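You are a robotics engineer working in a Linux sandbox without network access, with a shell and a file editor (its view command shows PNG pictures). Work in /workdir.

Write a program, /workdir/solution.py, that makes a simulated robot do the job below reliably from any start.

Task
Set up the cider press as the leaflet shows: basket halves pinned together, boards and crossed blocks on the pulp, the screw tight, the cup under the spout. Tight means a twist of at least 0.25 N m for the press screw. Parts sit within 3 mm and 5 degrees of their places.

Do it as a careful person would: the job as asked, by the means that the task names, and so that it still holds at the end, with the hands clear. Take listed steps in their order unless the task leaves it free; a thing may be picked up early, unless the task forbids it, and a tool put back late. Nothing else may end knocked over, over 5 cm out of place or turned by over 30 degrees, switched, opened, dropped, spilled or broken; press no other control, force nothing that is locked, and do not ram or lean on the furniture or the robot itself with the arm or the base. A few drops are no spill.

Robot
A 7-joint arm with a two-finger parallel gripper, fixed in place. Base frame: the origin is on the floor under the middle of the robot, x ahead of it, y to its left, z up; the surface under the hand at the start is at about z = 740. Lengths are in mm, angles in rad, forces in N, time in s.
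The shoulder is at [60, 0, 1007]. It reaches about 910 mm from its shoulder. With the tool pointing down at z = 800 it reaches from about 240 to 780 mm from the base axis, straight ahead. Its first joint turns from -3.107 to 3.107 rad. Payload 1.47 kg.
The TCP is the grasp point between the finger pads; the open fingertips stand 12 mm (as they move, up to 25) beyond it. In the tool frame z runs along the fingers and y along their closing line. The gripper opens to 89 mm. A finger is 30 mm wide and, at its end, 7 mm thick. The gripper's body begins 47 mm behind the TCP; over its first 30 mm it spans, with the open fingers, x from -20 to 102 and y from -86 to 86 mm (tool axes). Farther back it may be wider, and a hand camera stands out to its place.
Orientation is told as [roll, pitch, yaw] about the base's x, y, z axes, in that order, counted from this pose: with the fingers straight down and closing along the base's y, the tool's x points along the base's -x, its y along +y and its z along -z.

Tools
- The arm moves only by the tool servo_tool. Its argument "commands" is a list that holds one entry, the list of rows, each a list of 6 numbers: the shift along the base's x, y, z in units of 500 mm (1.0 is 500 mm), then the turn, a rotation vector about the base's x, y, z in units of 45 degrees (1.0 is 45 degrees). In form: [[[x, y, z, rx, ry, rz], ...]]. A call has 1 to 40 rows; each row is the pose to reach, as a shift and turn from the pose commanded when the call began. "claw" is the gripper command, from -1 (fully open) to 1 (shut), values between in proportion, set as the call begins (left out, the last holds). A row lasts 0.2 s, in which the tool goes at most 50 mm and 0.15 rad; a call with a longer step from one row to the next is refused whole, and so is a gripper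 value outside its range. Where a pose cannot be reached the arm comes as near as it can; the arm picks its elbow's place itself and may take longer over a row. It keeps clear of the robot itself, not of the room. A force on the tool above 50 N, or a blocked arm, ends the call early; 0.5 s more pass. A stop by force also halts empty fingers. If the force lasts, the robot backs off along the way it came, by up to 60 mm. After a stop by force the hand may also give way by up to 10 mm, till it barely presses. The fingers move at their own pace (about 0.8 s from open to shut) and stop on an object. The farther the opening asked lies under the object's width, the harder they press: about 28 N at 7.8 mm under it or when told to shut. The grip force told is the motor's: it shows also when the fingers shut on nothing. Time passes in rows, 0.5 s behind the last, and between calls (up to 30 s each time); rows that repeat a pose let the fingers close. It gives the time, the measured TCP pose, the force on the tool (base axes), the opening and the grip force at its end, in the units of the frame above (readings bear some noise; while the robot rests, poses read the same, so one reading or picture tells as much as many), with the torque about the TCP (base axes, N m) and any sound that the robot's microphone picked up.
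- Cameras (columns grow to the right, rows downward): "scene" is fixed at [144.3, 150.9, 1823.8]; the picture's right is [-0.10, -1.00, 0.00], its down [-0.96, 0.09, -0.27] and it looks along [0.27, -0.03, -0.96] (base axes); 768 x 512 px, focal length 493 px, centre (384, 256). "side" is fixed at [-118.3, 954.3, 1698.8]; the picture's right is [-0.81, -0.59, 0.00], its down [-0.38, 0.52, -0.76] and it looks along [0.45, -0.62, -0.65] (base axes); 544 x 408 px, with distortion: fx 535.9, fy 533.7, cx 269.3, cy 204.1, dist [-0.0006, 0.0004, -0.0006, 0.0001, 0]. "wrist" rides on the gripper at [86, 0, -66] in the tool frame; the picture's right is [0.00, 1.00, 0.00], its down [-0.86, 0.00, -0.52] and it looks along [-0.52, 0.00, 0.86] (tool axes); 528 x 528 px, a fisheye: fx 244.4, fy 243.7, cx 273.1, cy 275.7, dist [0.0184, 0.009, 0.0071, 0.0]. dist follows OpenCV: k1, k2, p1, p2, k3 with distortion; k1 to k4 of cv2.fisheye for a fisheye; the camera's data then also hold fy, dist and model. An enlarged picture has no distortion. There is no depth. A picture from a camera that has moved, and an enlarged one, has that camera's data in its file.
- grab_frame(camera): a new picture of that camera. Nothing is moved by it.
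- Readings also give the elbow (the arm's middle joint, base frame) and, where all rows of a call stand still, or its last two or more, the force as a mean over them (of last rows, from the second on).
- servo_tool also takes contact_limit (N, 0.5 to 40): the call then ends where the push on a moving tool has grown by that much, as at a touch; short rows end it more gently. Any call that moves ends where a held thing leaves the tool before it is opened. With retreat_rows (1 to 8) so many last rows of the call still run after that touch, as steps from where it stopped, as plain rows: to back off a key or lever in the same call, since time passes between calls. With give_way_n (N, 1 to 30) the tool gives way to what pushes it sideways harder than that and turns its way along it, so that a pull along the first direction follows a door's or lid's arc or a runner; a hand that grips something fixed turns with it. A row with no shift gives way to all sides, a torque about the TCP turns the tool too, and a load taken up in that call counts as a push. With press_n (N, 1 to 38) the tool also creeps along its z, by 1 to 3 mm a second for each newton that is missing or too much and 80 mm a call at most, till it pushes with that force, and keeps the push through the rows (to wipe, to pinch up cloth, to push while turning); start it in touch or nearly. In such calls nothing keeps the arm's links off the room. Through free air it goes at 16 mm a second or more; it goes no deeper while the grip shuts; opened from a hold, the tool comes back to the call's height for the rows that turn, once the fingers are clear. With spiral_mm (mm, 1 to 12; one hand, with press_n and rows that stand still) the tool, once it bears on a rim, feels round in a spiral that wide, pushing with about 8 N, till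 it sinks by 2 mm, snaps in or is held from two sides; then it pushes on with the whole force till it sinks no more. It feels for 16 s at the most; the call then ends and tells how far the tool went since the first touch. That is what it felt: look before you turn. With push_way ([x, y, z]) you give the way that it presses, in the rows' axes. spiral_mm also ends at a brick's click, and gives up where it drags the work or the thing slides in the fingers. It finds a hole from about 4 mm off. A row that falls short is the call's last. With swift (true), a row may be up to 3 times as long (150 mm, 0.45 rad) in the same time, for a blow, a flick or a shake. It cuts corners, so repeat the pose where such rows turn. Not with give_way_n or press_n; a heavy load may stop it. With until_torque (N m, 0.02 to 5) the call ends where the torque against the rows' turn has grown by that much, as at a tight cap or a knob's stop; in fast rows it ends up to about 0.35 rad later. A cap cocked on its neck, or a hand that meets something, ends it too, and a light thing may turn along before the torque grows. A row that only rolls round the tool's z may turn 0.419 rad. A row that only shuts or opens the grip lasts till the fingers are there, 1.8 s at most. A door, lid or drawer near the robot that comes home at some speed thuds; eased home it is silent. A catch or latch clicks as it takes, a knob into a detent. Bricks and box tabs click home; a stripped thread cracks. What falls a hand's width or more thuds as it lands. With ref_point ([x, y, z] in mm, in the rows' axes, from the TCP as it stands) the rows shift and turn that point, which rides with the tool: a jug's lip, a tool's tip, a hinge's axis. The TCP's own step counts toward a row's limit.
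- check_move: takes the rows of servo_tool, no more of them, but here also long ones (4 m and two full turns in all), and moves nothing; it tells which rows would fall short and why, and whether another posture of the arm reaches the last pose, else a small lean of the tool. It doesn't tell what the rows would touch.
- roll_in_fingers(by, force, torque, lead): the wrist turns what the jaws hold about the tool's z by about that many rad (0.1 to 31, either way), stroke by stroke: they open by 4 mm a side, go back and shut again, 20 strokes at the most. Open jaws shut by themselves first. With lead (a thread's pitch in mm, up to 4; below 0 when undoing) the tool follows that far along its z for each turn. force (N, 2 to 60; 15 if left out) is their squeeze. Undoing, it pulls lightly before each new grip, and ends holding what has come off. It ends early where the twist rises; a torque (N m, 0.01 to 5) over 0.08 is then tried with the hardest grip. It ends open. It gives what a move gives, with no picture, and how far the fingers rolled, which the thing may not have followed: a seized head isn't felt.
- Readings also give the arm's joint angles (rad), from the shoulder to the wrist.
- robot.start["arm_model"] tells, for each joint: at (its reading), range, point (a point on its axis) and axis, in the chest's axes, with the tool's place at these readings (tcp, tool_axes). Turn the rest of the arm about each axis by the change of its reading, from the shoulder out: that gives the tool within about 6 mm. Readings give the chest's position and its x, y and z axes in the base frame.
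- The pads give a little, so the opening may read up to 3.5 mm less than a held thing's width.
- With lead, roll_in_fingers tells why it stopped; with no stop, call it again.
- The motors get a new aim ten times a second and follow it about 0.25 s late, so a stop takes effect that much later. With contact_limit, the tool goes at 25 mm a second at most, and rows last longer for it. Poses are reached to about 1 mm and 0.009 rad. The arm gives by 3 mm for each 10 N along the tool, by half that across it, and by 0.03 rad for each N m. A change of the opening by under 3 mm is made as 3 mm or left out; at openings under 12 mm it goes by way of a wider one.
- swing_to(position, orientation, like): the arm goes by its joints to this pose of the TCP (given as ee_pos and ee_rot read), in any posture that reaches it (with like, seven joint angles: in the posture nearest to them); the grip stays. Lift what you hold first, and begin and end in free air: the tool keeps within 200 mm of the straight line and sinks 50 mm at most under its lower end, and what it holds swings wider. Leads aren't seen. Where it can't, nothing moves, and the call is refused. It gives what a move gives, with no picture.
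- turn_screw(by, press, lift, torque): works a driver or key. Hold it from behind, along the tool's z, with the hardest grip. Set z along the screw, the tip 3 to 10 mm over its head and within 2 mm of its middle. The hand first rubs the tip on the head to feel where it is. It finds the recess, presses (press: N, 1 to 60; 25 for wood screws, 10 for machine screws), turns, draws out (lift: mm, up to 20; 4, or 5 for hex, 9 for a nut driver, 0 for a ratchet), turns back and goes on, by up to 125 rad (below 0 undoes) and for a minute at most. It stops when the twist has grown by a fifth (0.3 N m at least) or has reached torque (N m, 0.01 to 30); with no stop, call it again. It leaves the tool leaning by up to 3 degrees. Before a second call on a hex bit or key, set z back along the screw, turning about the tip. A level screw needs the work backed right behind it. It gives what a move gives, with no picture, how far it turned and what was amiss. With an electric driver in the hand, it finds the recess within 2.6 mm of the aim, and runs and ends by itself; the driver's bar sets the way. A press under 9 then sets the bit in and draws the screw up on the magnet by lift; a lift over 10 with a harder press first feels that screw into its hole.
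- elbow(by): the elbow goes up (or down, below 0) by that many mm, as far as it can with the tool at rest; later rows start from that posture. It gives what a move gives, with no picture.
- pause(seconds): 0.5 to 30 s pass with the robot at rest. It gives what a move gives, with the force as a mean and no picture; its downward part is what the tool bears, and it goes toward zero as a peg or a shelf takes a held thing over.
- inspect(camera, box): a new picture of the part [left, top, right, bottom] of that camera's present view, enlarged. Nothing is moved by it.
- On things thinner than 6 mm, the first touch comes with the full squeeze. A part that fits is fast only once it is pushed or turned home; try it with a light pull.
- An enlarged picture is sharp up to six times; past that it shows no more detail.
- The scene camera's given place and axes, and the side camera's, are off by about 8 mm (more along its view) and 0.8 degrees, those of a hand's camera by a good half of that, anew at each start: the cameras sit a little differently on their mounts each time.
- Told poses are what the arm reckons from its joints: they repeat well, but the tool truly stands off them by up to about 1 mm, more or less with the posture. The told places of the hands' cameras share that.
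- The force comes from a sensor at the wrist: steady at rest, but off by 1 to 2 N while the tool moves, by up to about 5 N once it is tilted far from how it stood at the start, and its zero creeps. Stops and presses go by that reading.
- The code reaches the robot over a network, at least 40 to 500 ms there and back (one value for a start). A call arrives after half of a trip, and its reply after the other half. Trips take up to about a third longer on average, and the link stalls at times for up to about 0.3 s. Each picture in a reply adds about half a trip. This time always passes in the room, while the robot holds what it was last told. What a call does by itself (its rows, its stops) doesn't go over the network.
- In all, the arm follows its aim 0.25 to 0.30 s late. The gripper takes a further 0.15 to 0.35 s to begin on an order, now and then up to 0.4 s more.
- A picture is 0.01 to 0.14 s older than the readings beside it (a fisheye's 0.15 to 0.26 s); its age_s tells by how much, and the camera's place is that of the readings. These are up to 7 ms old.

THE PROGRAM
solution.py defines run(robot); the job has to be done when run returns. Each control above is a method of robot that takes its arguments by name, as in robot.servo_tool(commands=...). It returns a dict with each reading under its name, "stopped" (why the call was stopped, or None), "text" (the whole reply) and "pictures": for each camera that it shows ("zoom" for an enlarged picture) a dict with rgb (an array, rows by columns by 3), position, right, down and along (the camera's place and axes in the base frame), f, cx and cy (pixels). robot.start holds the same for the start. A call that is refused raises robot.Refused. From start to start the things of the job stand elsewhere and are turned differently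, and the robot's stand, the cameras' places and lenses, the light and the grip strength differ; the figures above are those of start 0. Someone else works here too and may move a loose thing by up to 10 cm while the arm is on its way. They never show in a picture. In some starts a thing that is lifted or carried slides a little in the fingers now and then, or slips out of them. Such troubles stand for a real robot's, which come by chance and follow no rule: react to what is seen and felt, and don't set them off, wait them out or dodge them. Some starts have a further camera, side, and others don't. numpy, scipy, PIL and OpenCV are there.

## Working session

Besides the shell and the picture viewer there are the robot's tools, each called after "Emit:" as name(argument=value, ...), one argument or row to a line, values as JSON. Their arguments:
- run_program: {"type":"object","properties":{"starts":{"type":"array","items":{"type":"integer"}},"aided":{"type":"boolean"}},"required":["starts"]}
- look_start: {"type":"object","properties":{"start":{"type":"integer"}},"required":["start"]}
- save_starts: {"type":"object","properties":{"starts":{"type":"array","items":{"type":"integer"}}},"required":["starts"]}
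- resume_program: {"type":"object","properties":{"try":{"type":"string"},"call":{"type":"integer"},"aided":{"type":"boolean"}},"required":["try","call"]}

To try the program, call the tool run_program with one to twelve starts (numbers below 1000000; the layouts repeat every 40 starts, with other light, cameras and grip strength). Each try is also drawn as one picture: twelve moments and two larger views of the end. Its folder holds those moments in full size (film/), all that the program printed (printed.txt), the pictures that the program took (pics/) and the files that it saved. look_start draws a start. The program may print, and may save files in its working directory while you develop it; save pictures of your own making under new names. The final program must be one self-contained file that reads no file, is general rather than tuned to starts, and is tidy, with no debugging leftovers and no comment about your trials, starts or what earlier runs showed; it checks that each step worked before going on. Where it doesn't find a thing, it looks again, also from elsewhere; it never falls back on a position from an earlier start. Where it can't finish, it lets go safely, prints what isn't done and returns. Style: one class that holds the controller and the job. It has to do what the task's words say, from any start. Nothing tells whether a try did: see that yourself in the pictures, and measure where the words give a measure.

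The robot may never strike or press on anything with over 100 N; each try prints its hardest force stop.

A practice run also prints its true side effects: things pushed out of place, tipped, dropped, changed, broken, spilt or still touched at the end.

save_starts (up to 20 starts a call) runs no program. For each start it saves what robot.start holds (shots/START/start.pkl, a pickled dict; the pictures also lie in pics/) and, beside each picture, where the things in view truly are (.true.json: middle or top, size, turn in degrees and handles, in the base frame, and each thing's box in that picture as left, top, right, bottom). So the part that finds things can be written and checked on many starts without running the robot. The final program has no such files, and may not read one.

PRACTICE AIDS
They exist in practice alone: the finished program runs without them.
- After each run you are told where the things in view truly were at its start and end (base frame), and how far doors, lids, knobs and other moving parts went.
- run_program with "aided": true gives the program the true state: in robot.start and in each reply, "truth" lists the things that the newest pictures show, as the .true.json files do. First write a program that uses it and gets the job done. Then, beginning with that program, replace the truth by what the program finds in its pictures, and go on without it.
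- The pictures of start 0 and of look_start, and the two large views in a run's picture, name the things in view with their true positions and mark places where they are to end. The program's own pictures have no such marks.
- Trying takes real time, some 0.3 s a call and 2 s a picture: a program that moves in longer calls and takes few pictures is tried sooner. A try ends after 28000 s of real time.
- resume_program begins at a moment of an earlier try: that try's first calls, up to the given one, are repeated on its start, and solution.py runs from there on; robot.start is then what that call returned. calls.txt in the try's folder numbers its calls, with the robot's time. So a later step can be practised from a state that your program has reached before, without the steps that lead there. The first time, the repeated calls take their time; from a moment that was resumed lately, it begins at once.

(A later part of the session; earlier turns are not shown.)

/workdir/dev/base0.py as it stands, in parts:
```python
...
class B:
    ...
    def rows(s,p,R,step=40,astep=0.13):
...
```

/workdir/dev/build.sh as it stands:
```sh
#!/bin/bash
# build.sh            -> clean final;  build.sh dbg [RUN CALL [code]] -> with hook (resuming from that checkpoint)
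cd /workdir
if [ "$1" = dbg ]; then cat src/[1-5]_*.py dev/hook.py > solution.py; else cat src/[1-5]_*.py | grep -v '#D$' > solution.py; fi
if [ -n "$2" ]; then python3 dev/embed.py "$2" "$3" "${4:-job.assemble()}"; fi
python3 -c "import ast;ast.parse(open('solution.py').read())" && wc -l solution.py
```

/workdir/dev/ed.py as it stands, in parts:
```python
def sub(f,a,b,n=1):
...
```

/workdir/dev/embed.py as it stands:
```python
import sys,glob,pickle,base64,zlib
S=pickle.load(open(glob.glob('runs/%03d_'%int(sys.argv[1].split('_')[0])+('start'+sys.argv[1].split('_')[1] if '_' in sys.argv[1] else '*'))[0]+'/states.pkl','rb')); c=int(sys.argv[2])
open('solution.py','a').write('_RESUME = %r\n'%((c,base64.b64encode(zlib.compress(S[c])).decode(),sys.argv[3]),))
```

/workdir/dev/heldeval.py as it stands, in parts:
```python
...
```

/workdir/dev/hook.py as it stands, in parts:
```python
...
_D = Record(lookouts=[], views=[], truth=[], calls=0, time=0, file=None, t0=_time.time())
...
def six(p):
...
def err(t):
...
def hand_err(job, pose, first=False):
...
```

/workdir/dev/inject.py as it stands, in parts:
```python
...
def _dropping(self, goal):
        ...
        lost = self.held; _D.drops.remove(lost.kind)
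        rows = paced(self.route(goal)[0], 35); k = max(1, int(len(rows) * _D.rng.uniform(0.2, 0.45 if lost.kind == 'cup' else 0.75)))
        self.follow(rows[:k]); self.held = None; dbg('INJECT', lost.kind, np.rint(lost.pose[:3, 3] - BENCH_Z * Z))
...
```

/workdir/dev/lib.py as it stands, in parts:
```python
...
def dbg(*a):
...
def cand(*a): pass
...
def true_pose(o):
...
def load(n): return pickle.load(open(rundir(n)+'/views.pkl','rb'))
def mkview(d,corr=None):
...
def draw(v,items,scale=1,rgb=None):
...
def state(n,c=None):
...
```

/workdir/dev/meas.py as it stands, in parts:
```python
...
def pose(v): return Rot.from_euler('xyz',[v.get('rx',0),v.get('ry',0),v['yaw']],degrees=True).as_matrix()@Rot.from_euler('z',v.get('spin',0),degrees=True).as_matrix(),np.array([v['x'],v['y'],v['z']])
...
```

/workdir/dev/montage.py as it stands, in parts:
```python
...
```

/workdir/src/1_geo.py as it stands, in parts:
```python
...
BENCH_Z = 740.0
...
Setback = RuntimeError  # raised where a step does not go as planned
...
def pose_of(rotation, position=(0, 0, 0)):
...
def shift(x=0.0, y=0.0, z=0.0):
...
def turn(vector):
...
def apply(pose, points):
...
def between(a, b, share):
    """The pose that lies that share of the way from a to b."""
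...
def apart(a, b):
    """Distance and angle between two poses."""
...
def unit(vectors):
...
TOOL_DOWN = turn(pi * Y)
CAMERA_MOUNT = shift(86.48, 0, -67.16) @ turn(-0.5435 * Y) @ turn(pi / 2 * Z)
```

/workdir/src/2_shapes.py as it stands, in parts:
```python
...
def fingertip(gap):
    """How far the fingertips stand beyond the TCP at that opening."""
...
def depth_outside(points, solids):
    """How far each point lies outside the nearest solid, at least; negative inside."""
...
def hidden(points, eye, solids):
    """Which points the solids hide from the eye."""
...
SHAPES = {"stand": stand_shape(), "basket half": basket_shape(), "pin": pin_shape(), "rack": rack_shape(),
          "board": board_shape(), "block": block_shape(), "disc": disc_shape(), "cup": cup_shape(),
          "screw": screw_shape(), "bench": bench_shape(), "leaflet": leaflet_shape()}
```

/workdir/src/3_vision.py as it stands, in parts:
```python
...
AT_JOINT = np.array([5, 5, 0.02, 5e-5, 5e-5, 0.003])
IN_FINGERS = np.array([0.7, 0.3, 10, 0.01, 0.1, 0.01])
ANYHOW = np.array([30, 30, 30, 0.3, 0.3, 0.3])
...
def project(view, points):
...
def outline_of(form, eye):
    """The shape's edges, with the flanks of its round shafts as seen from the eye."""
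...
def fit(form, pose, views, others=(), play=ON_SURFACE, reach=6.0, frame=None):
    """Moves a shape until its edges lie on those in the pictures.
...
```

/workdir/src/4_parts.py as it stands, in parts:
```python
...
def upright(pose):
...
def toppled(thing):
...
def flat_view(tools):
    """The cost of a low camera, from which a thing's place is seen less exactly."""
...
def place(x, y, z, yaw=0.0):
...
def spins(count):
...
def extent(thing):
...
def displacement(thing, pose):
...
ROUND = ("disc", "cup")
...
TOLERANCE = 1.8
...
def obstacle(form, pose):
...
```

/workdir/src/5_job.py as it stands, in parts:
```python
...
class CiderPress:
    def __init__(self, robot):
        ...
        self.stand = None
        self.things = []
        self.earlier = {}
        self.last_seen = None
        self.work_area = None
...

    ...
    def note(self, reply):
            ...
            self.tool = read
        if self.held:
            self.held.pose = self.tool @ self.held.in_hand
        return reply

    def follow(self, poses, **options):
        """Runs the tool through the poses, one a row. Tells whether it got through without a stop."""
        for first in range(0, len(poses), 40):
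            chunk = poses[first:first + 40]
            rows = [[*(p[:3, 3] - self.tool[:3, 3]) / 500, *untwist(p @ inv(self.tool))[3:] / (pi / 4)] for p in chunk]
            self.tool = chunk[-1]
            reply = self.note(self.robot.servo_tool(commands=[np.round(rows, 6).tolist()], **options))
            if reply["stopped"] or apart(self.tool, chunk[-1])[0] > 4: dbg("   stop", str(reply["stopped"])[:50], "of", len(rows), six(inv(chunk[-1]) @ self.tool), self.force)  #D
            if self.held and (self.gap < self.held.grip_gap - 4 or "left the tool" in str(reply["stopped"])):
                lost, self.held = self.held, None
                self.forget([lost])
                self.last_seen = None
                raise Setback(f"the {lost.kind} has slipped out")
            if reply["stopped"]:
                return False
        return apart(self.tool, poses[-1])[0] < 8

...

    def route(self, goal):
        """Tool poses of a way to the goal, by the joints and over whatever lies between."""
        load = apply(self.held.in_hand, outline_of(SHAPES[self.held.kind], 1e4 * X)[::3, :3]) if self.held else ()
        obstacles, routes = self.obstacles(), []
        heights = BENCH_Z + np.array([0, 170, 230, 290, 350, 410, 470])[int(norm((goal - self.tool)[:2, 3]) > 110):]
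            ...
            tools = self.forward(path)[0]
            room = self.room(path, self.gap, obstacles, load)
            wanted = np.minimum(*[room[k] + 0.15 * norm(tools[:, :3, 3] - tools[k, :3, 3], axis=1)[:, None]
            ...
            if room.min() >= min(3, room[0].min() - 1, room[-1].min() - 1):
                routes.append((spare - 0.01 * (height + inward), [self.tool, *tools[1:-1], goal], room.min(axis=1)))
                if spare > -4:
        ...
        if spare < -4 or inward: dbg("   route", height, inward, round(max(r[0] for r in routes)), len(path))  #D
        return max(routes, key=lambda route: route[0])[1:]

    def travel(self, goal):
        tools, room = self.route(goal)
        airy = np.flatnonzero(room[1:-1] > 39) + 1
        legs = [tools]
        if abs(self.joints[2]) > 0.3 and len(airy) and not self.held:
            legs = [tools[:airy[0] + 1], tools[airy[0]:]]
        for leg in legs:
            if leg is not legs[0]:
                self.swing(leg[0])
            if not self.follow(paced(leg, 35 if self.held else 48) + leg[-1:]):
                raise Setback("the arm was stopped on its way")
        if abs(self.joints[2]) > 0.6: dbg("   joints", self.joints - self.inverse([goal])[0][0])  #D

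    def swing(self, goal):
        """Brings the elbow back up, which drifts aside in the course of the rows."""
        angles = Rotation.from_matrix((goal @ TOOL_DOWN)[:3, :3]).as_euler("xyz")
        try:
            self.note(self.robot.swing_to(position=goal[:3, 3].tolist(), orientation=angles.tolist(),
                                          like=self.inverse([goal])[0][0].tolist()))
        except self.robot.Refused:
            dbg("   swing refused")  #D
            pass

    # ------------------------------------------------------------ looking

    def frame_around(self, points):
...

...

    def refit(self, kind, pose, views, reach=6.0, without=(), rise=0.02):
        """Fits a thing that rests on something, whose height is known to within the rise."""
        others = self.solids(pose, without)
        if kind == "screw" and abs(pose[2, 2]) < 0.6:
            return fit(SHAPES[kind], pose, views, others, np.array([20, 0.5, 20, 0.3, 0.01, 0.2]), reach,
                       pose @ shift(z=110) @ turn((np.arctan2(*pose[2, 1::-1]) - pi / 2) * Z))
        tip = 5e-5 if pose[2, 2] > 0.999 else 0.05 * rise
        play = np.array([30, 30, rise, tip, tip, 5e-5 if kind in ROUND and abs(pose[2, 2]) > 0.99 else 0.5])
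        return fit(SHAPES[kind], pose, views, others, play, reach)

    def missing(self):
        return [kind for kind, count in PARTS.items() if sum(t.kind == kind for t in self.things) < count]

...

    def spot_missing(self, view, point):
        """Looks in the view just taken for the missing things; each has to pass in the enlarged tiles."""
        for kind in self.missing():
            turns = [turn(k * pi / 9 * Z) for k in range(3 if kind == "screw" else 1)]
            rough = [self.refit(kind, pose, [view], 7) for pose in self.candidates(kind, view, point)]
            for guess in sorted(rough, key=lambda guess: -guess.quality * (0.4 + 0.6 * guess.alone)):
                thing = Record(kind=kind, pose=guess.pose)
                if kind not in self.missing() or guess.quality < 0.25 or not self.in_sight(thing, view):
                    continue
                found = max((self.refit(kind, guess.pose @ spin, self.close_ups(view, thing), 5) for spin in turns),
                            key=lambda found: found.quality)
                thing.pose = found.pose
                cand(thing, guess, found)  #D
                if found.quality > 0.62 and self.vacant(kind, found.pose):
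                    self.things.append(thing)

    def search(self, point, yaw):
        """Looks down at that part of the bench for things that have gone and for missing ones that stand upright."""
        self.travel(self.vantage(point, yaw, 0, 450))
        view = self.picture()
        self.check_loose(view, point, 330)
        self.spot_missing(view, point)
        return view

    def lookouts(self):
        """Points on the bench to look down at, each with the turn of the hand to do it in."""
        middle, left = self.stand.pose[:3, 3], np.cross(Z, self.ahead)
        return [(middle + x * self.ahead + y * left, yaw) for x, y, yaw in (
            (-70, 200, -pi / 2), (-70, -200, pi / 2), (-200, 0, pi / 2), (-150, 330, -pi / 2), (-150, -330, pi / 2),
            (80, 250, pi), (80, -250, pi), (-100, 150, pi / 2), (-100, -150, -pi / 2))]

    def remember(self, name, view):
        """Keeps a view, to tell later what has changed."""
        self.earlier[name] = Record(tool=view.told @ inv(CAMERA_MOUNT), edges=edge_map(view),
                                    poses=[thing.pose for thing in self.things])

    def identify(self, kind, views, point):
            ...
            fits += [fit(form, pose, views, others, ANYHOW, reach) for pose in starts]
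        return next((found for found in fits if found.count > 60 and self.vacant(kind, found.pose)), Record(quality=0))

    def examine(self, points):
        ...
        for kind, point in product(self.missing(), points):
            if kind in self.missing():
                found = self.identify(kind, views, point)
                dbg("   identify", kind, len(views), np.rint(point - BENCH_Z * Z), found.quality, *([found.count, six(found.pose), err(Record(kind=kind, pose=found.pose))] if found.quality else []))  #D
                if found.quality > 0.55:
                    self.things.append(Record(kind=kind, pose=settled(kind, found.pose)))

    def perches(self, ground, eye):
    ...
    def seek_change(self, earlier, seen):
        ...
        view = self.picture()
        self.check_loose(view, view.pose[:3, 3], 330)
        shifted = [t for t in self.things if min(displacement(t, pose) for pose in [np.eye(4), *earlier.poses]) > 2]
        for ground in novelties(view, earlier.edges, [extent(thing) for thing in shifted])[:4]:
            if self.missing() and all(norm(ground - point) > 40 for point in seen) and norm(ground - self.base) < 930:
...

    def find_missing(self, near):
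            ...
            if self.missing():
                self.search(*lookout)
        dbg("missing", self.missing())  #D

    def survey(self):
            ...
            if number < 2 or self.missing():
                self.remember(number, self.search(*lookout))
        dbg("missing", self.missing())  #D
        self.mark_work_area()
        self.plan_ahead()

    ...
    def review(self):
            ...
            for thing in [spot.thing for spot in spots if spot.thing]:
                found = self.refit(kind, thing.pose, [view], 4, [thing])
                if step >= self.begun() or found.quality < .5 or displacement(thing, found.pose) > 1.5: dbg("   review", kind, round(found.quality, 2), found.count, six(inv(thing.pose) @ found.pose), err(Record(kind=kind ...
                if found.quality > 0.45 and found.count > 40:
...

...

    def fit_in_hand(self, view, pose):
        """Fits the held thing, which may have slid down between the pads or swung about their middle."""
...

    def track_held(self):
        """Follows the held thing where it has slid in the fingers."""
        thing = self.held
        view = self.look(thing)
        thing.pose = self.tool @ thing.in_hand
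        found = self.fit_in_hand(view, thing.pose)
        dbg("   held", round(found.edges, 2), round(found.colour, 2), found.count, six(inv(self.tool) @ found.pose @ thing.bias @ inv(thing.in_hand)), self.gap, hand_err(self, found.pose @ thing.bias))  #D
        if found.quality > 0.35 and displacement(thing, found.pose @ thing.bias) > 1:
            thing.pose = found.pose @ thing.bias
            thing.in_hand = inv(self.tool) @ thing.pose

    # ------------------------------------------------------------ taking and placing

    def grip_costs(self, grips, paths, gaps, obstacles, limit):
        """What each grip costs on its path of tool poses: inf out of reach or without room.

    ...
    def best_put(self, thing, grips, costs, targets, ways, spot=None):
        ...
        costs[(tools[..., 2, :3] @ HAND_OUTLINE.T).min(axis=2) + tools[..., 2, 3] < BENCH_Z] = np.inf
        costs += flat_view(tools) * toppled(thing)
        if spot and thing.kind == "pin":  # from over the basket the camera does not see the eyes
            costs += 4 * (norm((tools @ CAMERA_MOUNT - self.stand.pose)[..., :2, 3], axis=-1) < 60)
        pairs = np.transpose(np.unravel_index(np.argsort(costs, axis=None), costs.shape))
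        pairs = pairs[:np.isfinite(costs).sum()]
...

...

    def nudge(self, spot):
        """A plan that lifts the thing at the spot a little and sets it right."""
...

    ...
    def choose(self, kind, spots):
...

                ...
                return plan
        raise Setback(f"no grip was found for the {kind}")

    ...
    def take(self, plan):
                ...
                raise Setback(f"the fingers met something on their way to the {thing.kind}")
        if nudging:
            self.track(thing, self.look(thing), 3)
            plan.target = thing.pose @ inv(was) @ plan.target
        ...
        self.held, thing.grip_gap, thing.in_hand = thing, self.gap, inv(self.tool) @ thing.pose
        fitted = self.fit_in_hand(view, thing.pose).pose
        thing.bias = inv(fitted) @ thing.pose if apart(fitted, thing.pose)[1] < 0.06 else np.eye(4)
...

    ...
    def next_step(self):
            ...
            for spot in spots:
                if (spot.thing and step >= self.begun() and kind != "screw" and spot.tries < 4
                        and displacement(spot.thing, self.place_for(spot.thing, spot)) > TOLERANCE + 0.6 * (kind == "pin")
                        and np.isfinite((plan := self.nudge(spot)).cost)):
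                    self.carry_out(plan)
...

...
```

```bash
cd /workdir; export OMP_NUM_THREADS=1; cat > /tmp/a.py <<'EOF1'
import sys; sys.path.insert(0,'/workdir/dev'); from lib import *
import re
R=[]
for f in sorted(glob.glob('/workdir/runs/02[13456]*/views.pkl')):
    V=pickle.load(open(f,'rb')); n=0
    for i,d in enumerate(V):
        if d['picture']['f']<300 or d['gap']<80 or not d['truth'] or any(h for *_,h in d['things']): continue
        pins=[p for k,p,h in d['things'] if k=='pin' and abs(p[2,3]-922)<3]
        if not pins or abs(d['picture']['along'][2])<.97: continue
        st=d['things'][0][1]; v=mkview(d)
        if norm((v.pose-st)[:2,3])>60: continue
        n+=1
        if n%2==0: continue
        so=[o for o in d['truth'] if o['name']=='press stand'][0]
        for p in pins:
            o=min([o for o in d['truth'] if o['name']=='locking pin'],key=lambda o:norm(o['centre']-p[:3,3]))
            if norm(o['centre']-p[:3,3])>8: continue
            oth=[s@inv(q) for k,q,h in d['things'] if q is not p and norm((q-p)[:3,3])<300 for s in SHAPES[k].solids]
            tp=true_pose(o)[1]; ideal=min((st@place(0,y,182,pi/2).pose@s for y in(-83,83) for s in spins(2)),key=lambda q:norm(q-p))
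            w=lambda a:(np.degrees(a)+90)%180-90
            yaw=lambda q:np.arctan2(q[1,0],q[0,0])
            out=[w(radians(o['yaw']-so['yaw']))]
            for play in ([30,30,.02,5e-5,5e-5,.5],[30,30,.02,5e-5,5e-5,.02]):
                fd=fit(SHAPES['pin'],ideal,[v],oth,np.array(play),4); out+=[w(yaw(fd.pose)-yaw(tp)),norm((fd.pose-tp)[:2,3]),fd.quality]
            R.append(out)
            if abs(out[1])>4.5 and len(glob.glob('/tmp/pin_*'))<4:
                c=project(v,p[None,:3,3]+15*Z)[0]*2; im=draw(v,[(SHAPES['pin'],fd.pose,(0,255,0),oth)],2); x,y=np.clip(c-120,0,1e4).astype(int); cv2.imwrite(f'/tmp/pin_{len(R)}.png',cv2.resize(im[y:y+240,x:x+240],(400,400)))
R=np.array(R); print(len(R),'true yaw',np.percentile(np.abs(R[:,0]),[50,80,95,100]))
for k in (1,4): print('yaw err',np.percentile(np.abs(R[:,k]),[50,80,95,100]),'pos',np.percentile(R[:,k+1],[50,80,95,100]),'q',np.percentile(R[:,k+2],[0,5,50]))
cv2.imwrite('/tmp/m1.png',np.hstack([cv2.imread(f) for f in glob.glob('/tmp/pin_*')]))
EOF1
rm -f /tmp/pin_*; python3 /tmp/a.py
```

```text
251 true yaw [1. 2. 3. 5.]
yaw err [0.33 0.74 3.16 3.63] pos [0.95 1.45 2.2  7.61] q [0.   0.59 0.7 ]
yaw err [0.54 1.26 2.98 4.48] pos [0.96 1.57 2.32 7.42] q [0.   0.59 0.69]Traceback (most recent call last):
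  File "/tmp/a.py", line 30, in <module>
    cv2.imwrite('/tmp/m1.png',np.hstack([cv2.imread(f) for f in glob.glob('/tmp/pin_*')]))
                              ~~~~~~~~~^^^^^^^^^^^^^^^^^^^^^^^^^^^^^^^^^^^^^^^^^^^^^^^^^^
    return _nx.concatenate(arrs, 1, dtype=dtype, casting=casting)
           ~~~~~~~~~~~~~~~^^^^^^^^^^^^^^^^^^^^^^^^^^^^^^^^^^^^^^^
ValueError: need at least one array to concatenate
```

View /tmp/m1.png

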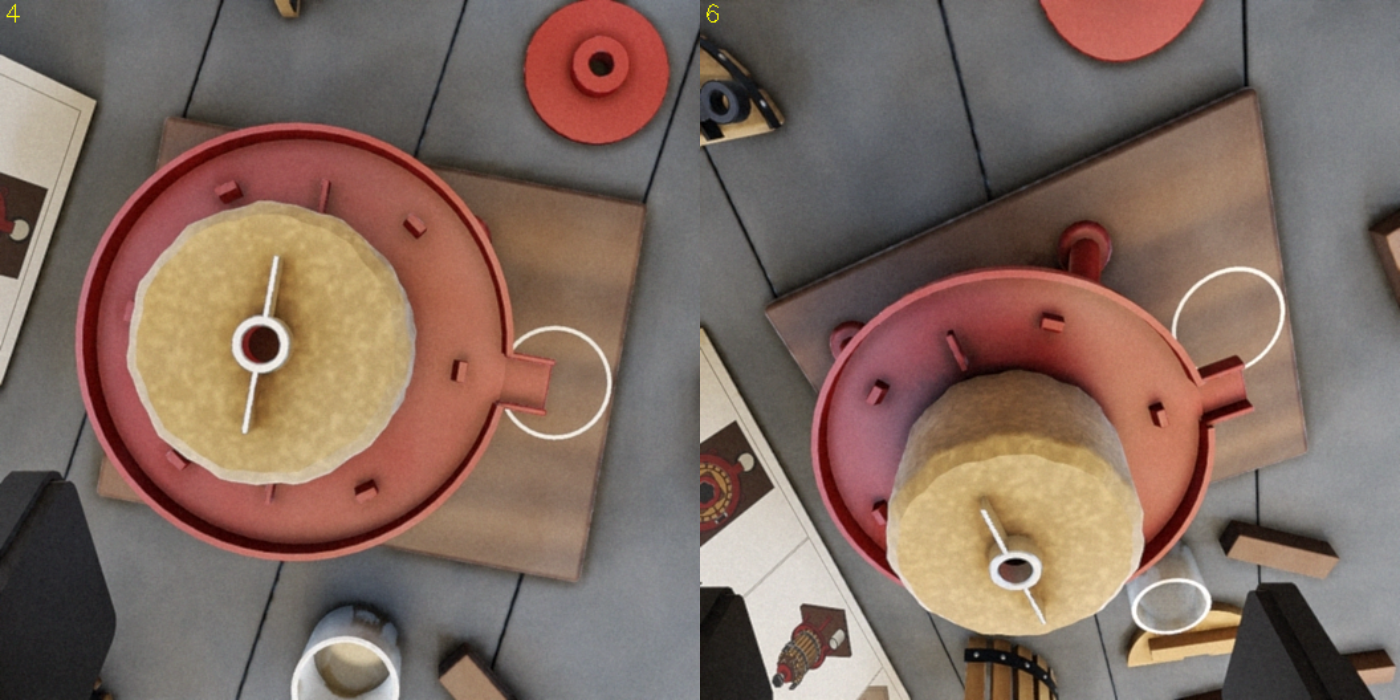

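```bash
cd /workdir; export OMP_NUM_THREADS=1; cat > /tmp/a.py <<'EOF1'
import sys; sys.path.insert(0,'/workdir/dev'); from lib import *
job=state('25_63',599); V=[d for d in load('25_63') if d['call']==604][0]; v=mkview(V); tool=v.told@inv(CAMERA_MOUNT)@shift(z=25)
print(job.model.points.round(), job.model.at)
J,s=job.inverse([tool]); T,ax,_=job.forward(J); print(J,np.rint(ax[0]),tool[:3,2],tool[:3,3])
names=['floor','col','wall','leaf','leaf2','stand']+[x.kind for x in job.things]
print({n:round(v) for n,v in zip(names,job.room(J,25,job.obstacles())[0]) if v<40})
for k in (2,3,4):
    print(names[k],depth_outside(np.vstack([ax[0,3:],(ax[0,3]+ax[0,4])/2]),job.furniture[k].solids))
EOF1
python3 /tmp/a.py
```

```text
[[  60.    0. 1007.]
 [  60.    0. 1007.]
 [  70.   11. 1300.]
 [ 105.   49. 1297.]
 [ 341.  306. 1336.]
 [ 341.  306. 1336.]
 [ 393.  363. 1239.]] [ 0.81  0.05  0.02  1.63 -0.    1.46 -2.31]
[[ 0.34  0.11  0.    2.47 -0.25  0.37 -2.5 ]] [[  60.    0. 1007.]
 [  60.    0. 1007.]
 [  90.   11. 1298.]
 [ 139.   28. 1292.]
 [ 373.  110. 1043.]
 [ 373.  110. 1043.]
 [ 457.  149.  962.]] [ 0.22 -0.02 -0.98] [489.47 145.76 815.73]
{'wall': 23, 'rack': 29, 'screw': 22}
wall [241.73 135.34 135.34 103.96 188.53]
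leaf [892.17 573.43 573.43 457.26 732.8 ]
leaf2 [892.17 705.31 705.31 736.22 732.8 ]
```

```bash
cd /workdir/dev; cat > /tmp/e.py <<'EOF1'
from ed import *
between('5','    def travel(self, goal):','    # ------------------------------------------------------------ looking','''    def travel(self, goal):
        """Goes to the goal in legs, between which the elbow is seen to."""
        tools = self.route(goal)
        turned = np.cumsum([apart(a, b)[1] for a, b in zip(tools, tools[1:])])
        count = int(turned[-1] / 2.2) + 1
        for leg in np.split(tools[1:], np.searchsorted(turned, turned[-1] * np.arange(1, count) / count)):
            self.right_elbow()
            if len(leg) and not self.follow(paced([self.tool, *leg], 35 if self.held else 48) + [leg[-1]]):
                raise Setback("the arm was stopped on its way")
        self.right_elbow()

    def right_elbow(self):
        """Brings the elbow back up where there is room for it: it drifts aside in the course of the rows."""
        wanted = self.inverse([self.tool])[0][0]
        path = np.linspace(self.joints, wanted, 9)
        elbows = self.forward(path)[1][:, 3]
        if (abs(self.joints[2]) < 0.5 and norm(elbows[0] - elbows[-1]) < 45 or abs(wanted[6] - self.joints[6]) > 2
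                or abs(wanted[6]) > 2.95 or self.room(path, self.gap, self.obstacles(), self.load()).min() < 18):
            return
        tool, angles = self.tool, Rotation.from_matrix((self.tool @ TOOL_DOWN)[:3, :3]).as_euler("xyz")
        dbg("   swing", self.joints - wanted, norm(elbows[0] - elbows[-1]), self.held and self.held.kind)  #D
        with suppress(self.robot.Refused):
            self.note(self.robot.swing_to(position=tool[:3, 3].tolist(), orientation=angles.tolist(), like=wanted.tolist()))

''')
sub('5','''    def route(self, goal):
        """Tool poses of a way to the goal, by the joints and over whatever lies between."""
        load = apply(self.held.in_hand, outline_of(SHAPES[self.held.kind], 1e4 * X)[::3, :3]) if self.held else ()
''','''    def load(self):
        """Points of the held thing in the tool's frame."""
        return apply(self.held.in_hand, outline_of(SHAPES[self.held.kind], 1e4 * X)[::3, :3]) if self.held else ()

    def route(self, goal):
        """Tool poses of a way to the goal, by the joints and over whatever lies between."""
''')
sub('5','room = self.room(path, self.gap, obstacles, load)','room = self.room(path, self.gap, obstacles, self.load())')
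sub('5','''[self.tool, *tools[1:-1], goal], room.min(axis=1)))''','''np.array([self.tool, *tools[1:-1], goal])))''')
sub('5','''        return max(routes, key=lambda route: route[0])[1:]''','''        return max(routes, key=lambda route: route[0])[1]''')
sub('5','''        if self.held:
            self.held.pose = self.tool @ self.held.in_hand
        return reply
''','''        if self.held:
            self.held.pose = self.tool @ self.held.in_hand
            if self.gap < self.held.grip_gap - 4 or "left the tool" in str(reply["stopped"]):
                lost, self.held = self.held, None
                self.forget([lost])
                self.last_seen = None
                raise Setback(f"the {lost.kind} has slipped out")
        posture(self, reply)  #D
        return reply
''')
sub('5','''            if self.held and (self.gap < self.held.grip_gap - 4 or "left the tool" in str(reply["stopped"])):
                lost, self.held = self.held, None
                self.forget([lost])
                self.last_seen = None
                raise Setback(f"the {lost.kind} has slipped out")
            if reply["stopped"]:
                return False
''','''            if reply["stopped"]:
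                return False
''')
between('5','    def fit_in_hand(self, view, pose):','    # ------------------------------------------------------------ taking and placing','''    def track_held(self):
        """Follows the held thing where it has slid down between the pads or swung about their middle."""
        thing = self.held
        view = self.look(thing)
        thing.pose, closing = self.tool @ thing.in_hand, self.tool[:3, 1]
        across = unit(np.cross(closing, Z))
        frame = pose_of(np.c_[across, closing, np.cross(across, closing)], apply(self.tool, [0, 0, fingertip(self.gap) - 7]))
        play = IN_FINGERS * {"basket half": [1, 1, 1, 3, 1, 2], "pin": [1, 1, 1, 1, 3, 1]}.get(thing.kind, 1)
        found = fit(SHAPES[thing.kind], thing.pose, [view], (), play, 6, frame)
        dbg("   held", round(found.edges, 2), round(found.colour, 2), found.count, six(inv(self.tool) @ found.pose @ inv(thing.in_hand)), self.gap, hand_err(self, found.pose))  #D
        if found.quality > 0.35 and displacement(thing, found.pose) > 1:
            thing.pose, thing.in_hand = found.pose, inv(self.tool) @ found.pose

''')
between('5','        fitted = self.fit_in_hand(view, thing.pose).pose','        if nudging:\n            plan.spot.thing = None','''        dbg("   bias", self.gap, err(thing), hand_err(self, thing.pose, True))  #D
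''')
sub('5','''        view = self.look(thing)
        self.track(thing, view, 6, 1.0 if toppled(thing) else 0.02)
''','''        self.track(thing, self.look(thing), 6, 1.0 if toppled(thing) else 0.02)
''')
sub('3','IN_FINGERS = np.array([0.7, 0.3, 10, 0.01, 0.1, 0.01])','IN_FINGERS = np.array([0.7, 0.3, 10, 0.01, 0.03, 0.01])')
sub('5','''                found = self.refit(kind, thing.pose, [view], 4, [thing])
                if step''','''                turns = (0, -0.06, 0.06) if kind == "pin" else (0,)
                found = max((self.refit(kind, thing.pose @ turn(angle * Z), [view], 4, [thing]) for angle in turns),
                            key=lambda found: found.quality)
                if step''')
sub('5','''                if (spot.thing and step >= self.begun() and kind != "screw" and spot.tries < 4
                        and displacement(spot.thing, self.place_for(spot.thing, spot)) > TOLERANCE + 0.6 * (kind == "pin")
                        and np.isfinite((plan := self.nudge(spot)).cost)):''','''                if (spot.thing and step >= self.begun() and kind != "screw" and spot.tries < 4 and self.is_off(spot)
                        and np.isfinite((plan := self.nudge(spot)).cost)):''')
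sub('5','''    def nudge(self, spot):''','''    def is_off(self, spot):
        """Whether the thing at the spot lies so far from its very place that it should be set right."""
        thing, pose = spot.thing, self.place_for(spot.thing, spot)
        if thing.kind == "pin":
            return norm((thing.pose - pose)[:3, 3]) > TOLERANCE or apart(thing.pose, pose)[1] > radians(3.2)
        return displacement(thing, pose) > TOLERANCE

    def nudge(self, spot):''')
EOF1
PYTHONPATH=. python3 /tmp/e.py; cd ..; sed -n 1,16p src/1_geo.py; grep -n "bias" src/*.py | cut -c1-120; cat >> dev/hook.py <<'EOF1'
def posture(job, reply):
    if not hasattr(job, 'model') or 'elbow' not in reply: return
    w = job.inverse([job.tool])[0]; d = norm(job.forward(w)[1][0, 3] - job.forward(job.joints[None])[1][0, 3])
    if d > 110 and abs(d - getattr(_D, 'dev', 0)) > 30 or 'blocked' in str(reply['stopped']): dbg('   ELBOW', round(d), job.joints, 'want', w[0])
    _D.dev = d
EOF1
cat >> dev/lib.py <<'EOF1'
def posture(*a): pass
EOF1
sed -i 's/self.route(goal)\[0\]/self.route(goal)/' dev/inject.py
```

```text
"""Sets up the cider press: basket halves, pins, boards, crossed blocks, thrust disc, screw, cup.

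Every thing is found by fitting a model of its edges to pictures of the hand camera. Poses are
4 x 4 matrices in the base frame, lengths are in mm and angles in rad.
"""
from collections import Counter
from functools import lru_cache
from itertools import combinations, permutations, product
from types import SimpleNamespace as Record

import cv2
import numpy as np
from numpy import pi, radians
from numpy.linalg import inv, norm
from scipy.ndimage import maximum_filter, maximum_filter1d
from scipy.spatial import ConvexHull
src/5_job.py:857:        dbg("   bias", self.gap, err(thing), hand_err(self, thing.pose, True))  #D
```

```bash
cd /workdir; sed -i 's/^from collections import Counter$/from collections import Counter\nfrom contextlib import suppress/' src/1_geo.py; grep "cand" runs/02[0-6]*/dbg.txt | sed 's/runs.//; s/.dbg.txt//; s/_start/_/' | cut -c1-120 | awk '{print}' > /tmp/c.txt; wc -l /tmp/c.txt; python3 - <<'EOF1'
import re,numpy as np
for l in open('/tmp/c.txt'):
    m=re.search(r'cand (.*?) \[(.*?)\] (\d+) E\((.*?)\)',l)
    if not m: continue
    v=list(map(float,m[2].split())); e=np.linalg.norm(list(map(float,m[4].split()))); q=v[2]*(.7+.3*v[3])
    if (q>.62 and e>6) or (q<=.62 and e<4 and q>0): print(l.split(':')[0],m[1],v,m[3],'q%.2f e%.0f'%(q,e))
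EOF1
grep "identify" runs/02[3-6]*/dbg.txt | sed 's/runs.//; s/.dbg.txt//; s/_start/_/' | awk '{print}' | grep -v " 0$" | sed 's/\[[^]]*|[^]]*\]//' | cut -c1-110
```

```text
142 /tmp/c.txt
020_1 pin [0.78, 1.0, 0.74, 0.32, 1.0] 270 q0.59 e1
020_1 pin [0.4, 1.0, 0.55, 0.27, 1.0] 311 q0.43 e2
020_2 board [0.57, 0.67, 0.45, 0.94, 1.0] 263 q0.44 e1
020_2 pin [0.83, 1.0, 0.82, 0.0, 1.0] 135 q0.57 e2
020_5 cup [0.67, 1.0, 0.61, 1.0, 1.0] 135 q0.61 e1
020_5 pin [0.78, 1.0, 0.66, 0.0, 1.0] 131 q0.46 e1
020_8 pin [0.84, 1.0, 0.88, 0.0, 1.0] 141 q0.62 e0
020_8 pin [0.76, 1.0, 0.75, 0.0, 1.0] 155 q0.52 e0
021_0 pin [0.94, 1.0, 0.82, 0.0, 1.0] 161 q0.57 e2
021_10 cup [0.93, 1.0, 0.51, 1.0, 1.0] 200 q0.51 e1
021_10 pin [0.75, 1.0, 0.85, 0.02, 1.0] 127 q0.60 e2
021_10 pin [0.73, 1.0, 0.8, 0.0, 1.0] 135 q0.56 e1
021_10 cup [0.61, 1.0, 0.4, 1.0, 1.0] 248 q0.40 e2
021_10 cup [0.92, 1.0, 0.57, 1.0, 1.0] 198 q0.57 e1
021_10 cup [0.58, 1.0, 0.61, 1.0, 1.0] 150 q0.61 e1
021_5 pin [0.96, 1.0, 0.81, 0.1, 1.0] 134 q0.59 e1
021_5 pin [0.88, 1.0, 0.82, 0.0, 1.0] 127 q0.57 e1
021_8 pin [0.77, 1.0, 0.72, 0.18, 1.0] 143 q0.54 e0
021_8 pin [0.75, 1.0, 0.62, 0.0, 1.0] 143 q0.43 e1
022_16 board [0.7, 0.67, 0.58, 0.9, 1.0] 342 q0.56 e3
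022_2 pin [0.9, 1.0, 0.85, 0.0, 1.0] 135 q0.59 e1
022_2 pin [0.7, 1.0, 0.83, 0.0, 1.0] 127 q0.58 e1
022_22 pin [0.77, 1.0, 0.82, 0.1, 1.0] 175 q0.60 e2
022_22 screw [0.81, 1.0, 0.67, 0.67, 1.0] 206 q0.60 e2
022_31 block [0.75, 0.98, 0.69, 0.46, 1.0] 111 q0.58 e0
022_31 pin [0.91, 1.0, 0.78, 0.0, 1.0] 136 q0.55 e1
022_31 pin [0.68, 1.0, 0.57, 0.0, 1.0] 133 q0.40 e2
022_5 pin [0.95, 1.0, 0.83, 0.04, 1.0] 134 q0.59 e1
022_5 pin [0.88, 1.0, 0.83, 0.0, 1.0] 127 q0.58 e1
022_9 pin [0.85, 1.0, 0.65, 0.77, 1.0] 187 q0.61 e2
022_9 pin [0.52, 1.0, 0.62, 0.77, 1.0] 187 q0.58 e2
023_11 pin [0.75, 1.0, 0.81, 0.0, 1.0] 134 q0.57 e1
023_11 pin [0.63, 1.0, 0.82, 0.0, 1.0] 127 q0.57 e0
023_11 screw [0.65, 1.0, 0.68, 0.47, 1.0] 181 q0.57 e4
023_11 screw [0.64, 1.0, 0.58, 0.56, 1.0] 200 q0.50 e1
023_7 board [0.65, 0.67, 0.54, 0.94, 1.0] 226 q0.53 e3
024_25 pin [0.5, 1.0, 0.6, 0.0, 1.0] 108 q0.42 e2
024_27 screw [0.69, 1.0, 0.56, 0.63, 1.0] 237 q0.50 e2
024_32 rack [0.7, 1.0, 0.66, 0.44, 1.0] 117 q0.55 e1
024_39 block [0.82, 1.0, 0.68, 0.93, 1.0] 114 q0.67 e117
024_39 pin [0.94, 1.0, 0.77, 0.29, 1.0] 136 q0.61 e1
024_39 pin [0.85, 1.0, 0.8, 0.23, 1.0] 148 q0.62 e1
024_39 screw [0.75, 1.0, 0.34, 0.82, 1.0] 194 q0.32 e4
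024_39 screw [0.72, 1.0, 0.63, 0.76, 1.0] 198 q0.58 e1
025_47 pin [0.91, 1.0, 0.84, 0.07, 1.0] 143 q0.61 e1
025_52 board [0.61, 0.67, 0.54, 0.94, 1.0] 331 q0.53 e2
025_52 block [0.71, 1.0, 0.81, 0.74, 1.0] 90 q0.75 e288
025_63 pin [0.87, 1.0, 0.87, 0.0, 1.0] 142 q0.61 e1
025_63 pin [0.86, 1.0, 0.73, 0.04, 1.0] 127 q0.52 e1
025_65 rack [0.63, 1.0, 0.75, 0.33, 1.0] 127 q0.60 e1
025_65 rack [0.63, 1.0, 0.77, 0.33, 1.0] 127 q0.62 e1
025_65 pin [0.34, 1.0, 0.62, 0.0, 1.0] 110 q0.43 e1
025_67 pin [0.77, 1.0, 0.71, 0.0, 1.0] 127 q0.50 e1
025_67 screw [0.64, 1.0, 0.47, 0.7, 1.0] 227 q0.43 e2
025_67 screw [0.77, 1.0, 0.63, 0.94, 1.0] 174 q0.62 e3
025_72 rack [0.71, 1.0, 0.72, 0.48, 1.0] 117 q0.61 e1
026_52 board [0.55, 0.67, 0.45, 0.93, 1.0] 377 q0.44 e2
026_63 pin [0.85, 1.0, 0.7, 0.0, 1.0] 127 q0.49 e1
026_71 pin [0.88, 1.0, 0.87, 0.0, 1.0] 128 q0.61 e1
026_72 rack [0.73, 1.0, 0.73, 0.48, 1.0] 115 q0.62 e1
023_11: 97    identify basket half 4 [539. 260.   6.] 0.59 1768  E(-11.3 -2.9 0.0) z110.0
023_11:127    identify basket half 4 [640. 230.   6.] 0.72 1674  E(0.8 -0.5 0.2) z0.1
023_11:362    identify block 4 [317. 197.   6.] 0.96 440  E(0.2 0.7 0.7) z20.7
023_11:526    identify disc 4 [ 480. -217.    6.] 0.91 872  E(0.4 0.9 -0.0) z-0.0
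023_11:588    identify screw 4 [ 486. -210.    6.] 0.71 726  E(0.3 0.9 0.2) z5.8
023_7:226    identify pin 4 [487. -55.   6.] 0.77 574  E(-1.3 -0.2 0.8) z18.1
024_14:277    identify block 4 [128. 582.   6.] 0.82 432  E(0.8 0.4 0.2) z11.2
024_25:205    identify board 4 [587. -24.   6.] 0.87 973  E(-0.2 0.3 0.6) z0.4
024_32:101    identify basket half 4 [731. -48.   6.] 0.78 1812  E(0.1 0.6 0.5) z0.5
024_39:419    identify disc 4 [455. -89.   6.] 0.94 891  E(0.3 1.0 0.0) z0.0
025_47: 77    identify basket half 4 [692. 353.   6.] 0.86 1906  E(0.3 0.1 0.5) z73.5
025_47:121    identify basket half 4 [813. 453.   6.] 0.25 1533  E(30.2 -9.2 38.9) z121.2
025_47:134    identify basket half 4 [658. 468.   6.] 0.85 1840  E(1.4 0.2 1.0) z74.0
025_52:369    identify block 4 [254. 885.   6.] 0.42 133  E(155.4 245.2 32.6) z36.7
025_52:389    identify block 4 [-227.  708.    6.] 0.31 428  E(-313.6 81.9 4.8) z15.2
025_52:404    identify block 4 [406. 550.   6.] 0.64 62  E(175.6 212.3 42.8) z53.0
025_65:341    identify board 4 [443. 530.   6.] 0.94 967  E(-0.5 1.1 0.8) z0.6
025_65:447    identify block 4 [462. 439.   6.] 0.92 412  E(-0.0 1.1 1.1) z21.1
025_67:512    identify screw 4 [ 37. 644.   6.] 0.19 541  E(-60.0 79.6 43.6) z3.4
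025_67:528    identify screw 4 [ 81. 597.   6.] 0.52 727  E(0.7 0.5 0.3) z5.8
025_67:541    identify screw 4 [-84. 868.   6.] 0.2 333  E(-159.5 259.8 33.5) z2.6
025_67:555    identify screw 4 [692. 125.   6.] 0.22 785  E(574.4 -463.6 -16.8) z-8.1
025_67:573    identify screw 4 [373. 507.   6.] 0.24 92  E(327.4 -96.9 60.7) z137.3
025_67:573    identify screw 4 [367. 510.  30.] 0.57 70  E(324.7 -92.7 84.8) z162.6
025_72:190    identify pin 4 [ 472. -195.    6.] 0.33 556  E(147.1 -196.0 -5.2) z38.7
025_72:190    identify pin 4 [ 474. -178.   30.] 0.34 546  E(125.7 -177.2 3.7) z47.7
025_72:199    identify pin 4 [445. 174.   6.] 0.46 493  E(47.4 178.9 -21.0) z21.9
025_72:199    identify pin 4 [448. 171.  30.] 0.41 132  E(-78.1 -84.8 -126.9) z56.9
025_72:199    identify pin 4 [457. 165.  88.] 0.46 428  E(-83.7 -86.4 -78.0) z107.6
025_72:199    identify pin 4 [468. 156. 165.] 0.48 549  E(-16.6 -35.9 7.6) z193.4
025_72:199    identify pin 4 [472. 153. 192.] 0.43 591  E(-12.0 -13.0 7.1) z190.2
025_72:199    identify pin 4 [475. 150. 215.] 0.41 577  E(-42.9 -97.7 60.9) z246.7
025_72:212    identify pin 4 [189. 731.   6.] 0.28 576  E(-269.8 507.4 -170.1) z15.6
025_72:223    identify pin 4 [525. 269.   6.] 0.39 394  E(34.5 29.1 -169.3) z12.8
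025_72:223    identify pin 4 [522. 243.  88.] 0.5 510  E(-13.1 12.1 -70.0) z115.1
025_72:223    identify pin 4 [520. 218. 165.] 0.56 526  E(1.0 -0.2 5.6) z191.6
```

```bash
cd /workdir/dev; cat > /tmp/e.py <<'EOF1'
from ed import *
between('5','    def refit(self, kind, pose, views, reach=6.0','    def missing(self):','''    def refit(self, kind, pose, views, reach=6.0, without=(), rise=0.02):
        """Fits a thing that rests on something, whose height is known to within the rise."""
        tip = 5e-5 if pose[2, 2] > 0.999 else 0.05 * rise
        play, frame = [30, 30, rise, tip, tip, 5e-5 if kind in ROUND and abs(pose[2, 2]) > 0.99 else 0.5], None
        if kind == "screw" and abs(pose[2, 2]) < 0.6:
            play = [20, 0.5, 20, 0.3, 0.01, 0.2]
            frame = pose @ shift(z=110) @ turn((np.arctan2(*pose[2, 1::-1]) - pi / 2) * Z)
        turns = {"screw": (0, -pi / 9, pi / 9), "pin": (0, -0.06, 0.06) if upright(pose) else [0]}.get(kind, [0])
        return self.best_fit(SHAPES[kind], [pose @ turn(angle * Z) for angle in turns], views,
                             others=self.solids(pose, without), play=np.array(play), reach=reach, frame=frame)

''')
sub('5','''                turns = (0, -0.06, 0.06) if kind == "pin" else (0,)
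                found = max((self.refit(kind, thing.pose @ turn(angle * Z), [view], 4, [thing]) for angle in turns),
                            key=lambda found: found.quality)
''','''                found = self.refit(kind, thing.pose, [view], 4, [thing])
''')
between('5','    def spot_missing(self, view, point):','    def search(self, point, yaw):','''    def spot_missing(self, view, point):
        """Looks in the view just taken for the missing things; each has to pass in the enlarged tiles."""
        for kind in self.missing():
            rough = [self.refit(kind, pose, [view], 7) for pose in self.candidates(kind, view, point)]
            for guess in sorted(rough, key=lambda guess: -guess.quality * (0.4 + 0.6 * guess.alone)):
                thing = Record(kind=kind, pose=guess.pose, eye=view.pose[:3, 3])
                if kind not in self.missing() or guess.quality < 0.25 or not self.in_sight(thing, view):
                    continue
                found = self.refit(kind, guess.pose, self.close_ups(view, thing), 5)
                thing.pose, thing.quality = found.pose, found.edges if kind == "pin" else found.quality
                cand(thing, guess, found)  #D
                if self.vacant(kind, found.pose):
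                    self.accept(thing, 0.62)

    def accept(self, thing, least):
        """Takes note of a thing that was seen, or keeps it as a hunch. What was seen through it was not real."""
        if thing.quality > least:
            solids = obstacle(SHAPES[thing.kind], thing.pose).solids
            self.things = [t for t in self.things if t.eye is None or hidden(extent(t), t.eye, solids).mean() < 0.5]
            self.things.append(thing)
        elif thing.quality > 0.45:
            self.hunches.append(thing)

    def follow_hunches(self):
        """Takes the best of the doubtful sightings for what is still missing after a search."""
        hunches, self.hunches = self.hunches, []
        for thing in sorted(hunches, key=lambda thing: -thing.quality):
            if thing.kind in self.missing() and self.vacant(thing.kind, thing.pose):
                dbg("   hunch", thing.kind, thing.quality, err(thing))  #D
                self.things.append(thing)
        for thing in self.things:
            thing.eye = None
        dbg("missing", self.missing())  #D

''')
sub('5','''        return next((found for found in fits if found.count > 60 and self.vacant(kind, found.pose)), Record(quality=0))''',
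'''        return next((found for found in fits if found.count > 60 * len(views) and self.vacant(kind, found.pose)), None)''')
sub('5','''            if kind in self.missing():
                found = self.identify(kind, views, point)
''','''            if kind in self.missing() and (found := self.identify(kind, views, point)):
''')
sub('5','''                if found.quality > 0.55:
                    self.things.append(Record(kind=kind, pose=settled(kind, found.pose)))
''','''                self.accept(Record(kind=kind, pose=settled(kind, found.pose), quality=found.quality, eye=None), 0.55)
''')
sub('5','''                self.search(*lookout)
        dbg("missing", self.missing())  #D
''','''                self.search(*lookout)
        self.follow_hunches()
''')
sub('5','''                self.remember(number, self.search(*lookout))
        dbg("missing", self.missing())  #D
''','''                self.remember(number, self.search(*lookout))
        self.follow_hunches()
''')
sub('5','''        self.things = []
        self.earlier''','''        self.things = []
        self.hunches = []
        self.earlier''')
sub('5','''        self.check_loose(view, view.pose[:3, 3], 330)
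        shifted''','''        self.check_loose(view, view.pose[:3, 3], 330)
        self.spot_missing(view, np.r_[view.pose[:2, 3], BENCH_Z])
        shifted''')
sub('5','''        raise Setback(f"no grip was found for the {kind}")''','''        self.forget(loose)
        raise Setback(f"no grip was found for the {kind}")''')
sub('5','''        costs += flat_view(tools) * toppled(thing)
''','''        costs += flat_view(tools) * toppled(thing)
        if thing.kind == "basket half":  # let go while tipped, it has to swing upright between the fingers
            costs += 15 * np.abs(tools[..., 2, 1]) * ((targets[:, 2, 2] > 0.8) & (targets[:, 2, 2] < 0.999))
''')
EOF1
PYTHONPATH=. python3 /tmp/e.py; cd ..; grep -n "identify" src/5_job.py | cut -c1-200; dev/build.sh dbg
```

```text
464:    def identify(self, kind, views, point):
490:            if kind in self.missing() and (found := self.identify(kind, views, point)):
491:                dbg("   identify", kind, len(views), np.rint(point - BENCH_Z * Z), found.quality, *([found.count, six(found.pose), err(Record(kind=kind, pose=found.pose))] if found.quality else []
2034 solution.py
```

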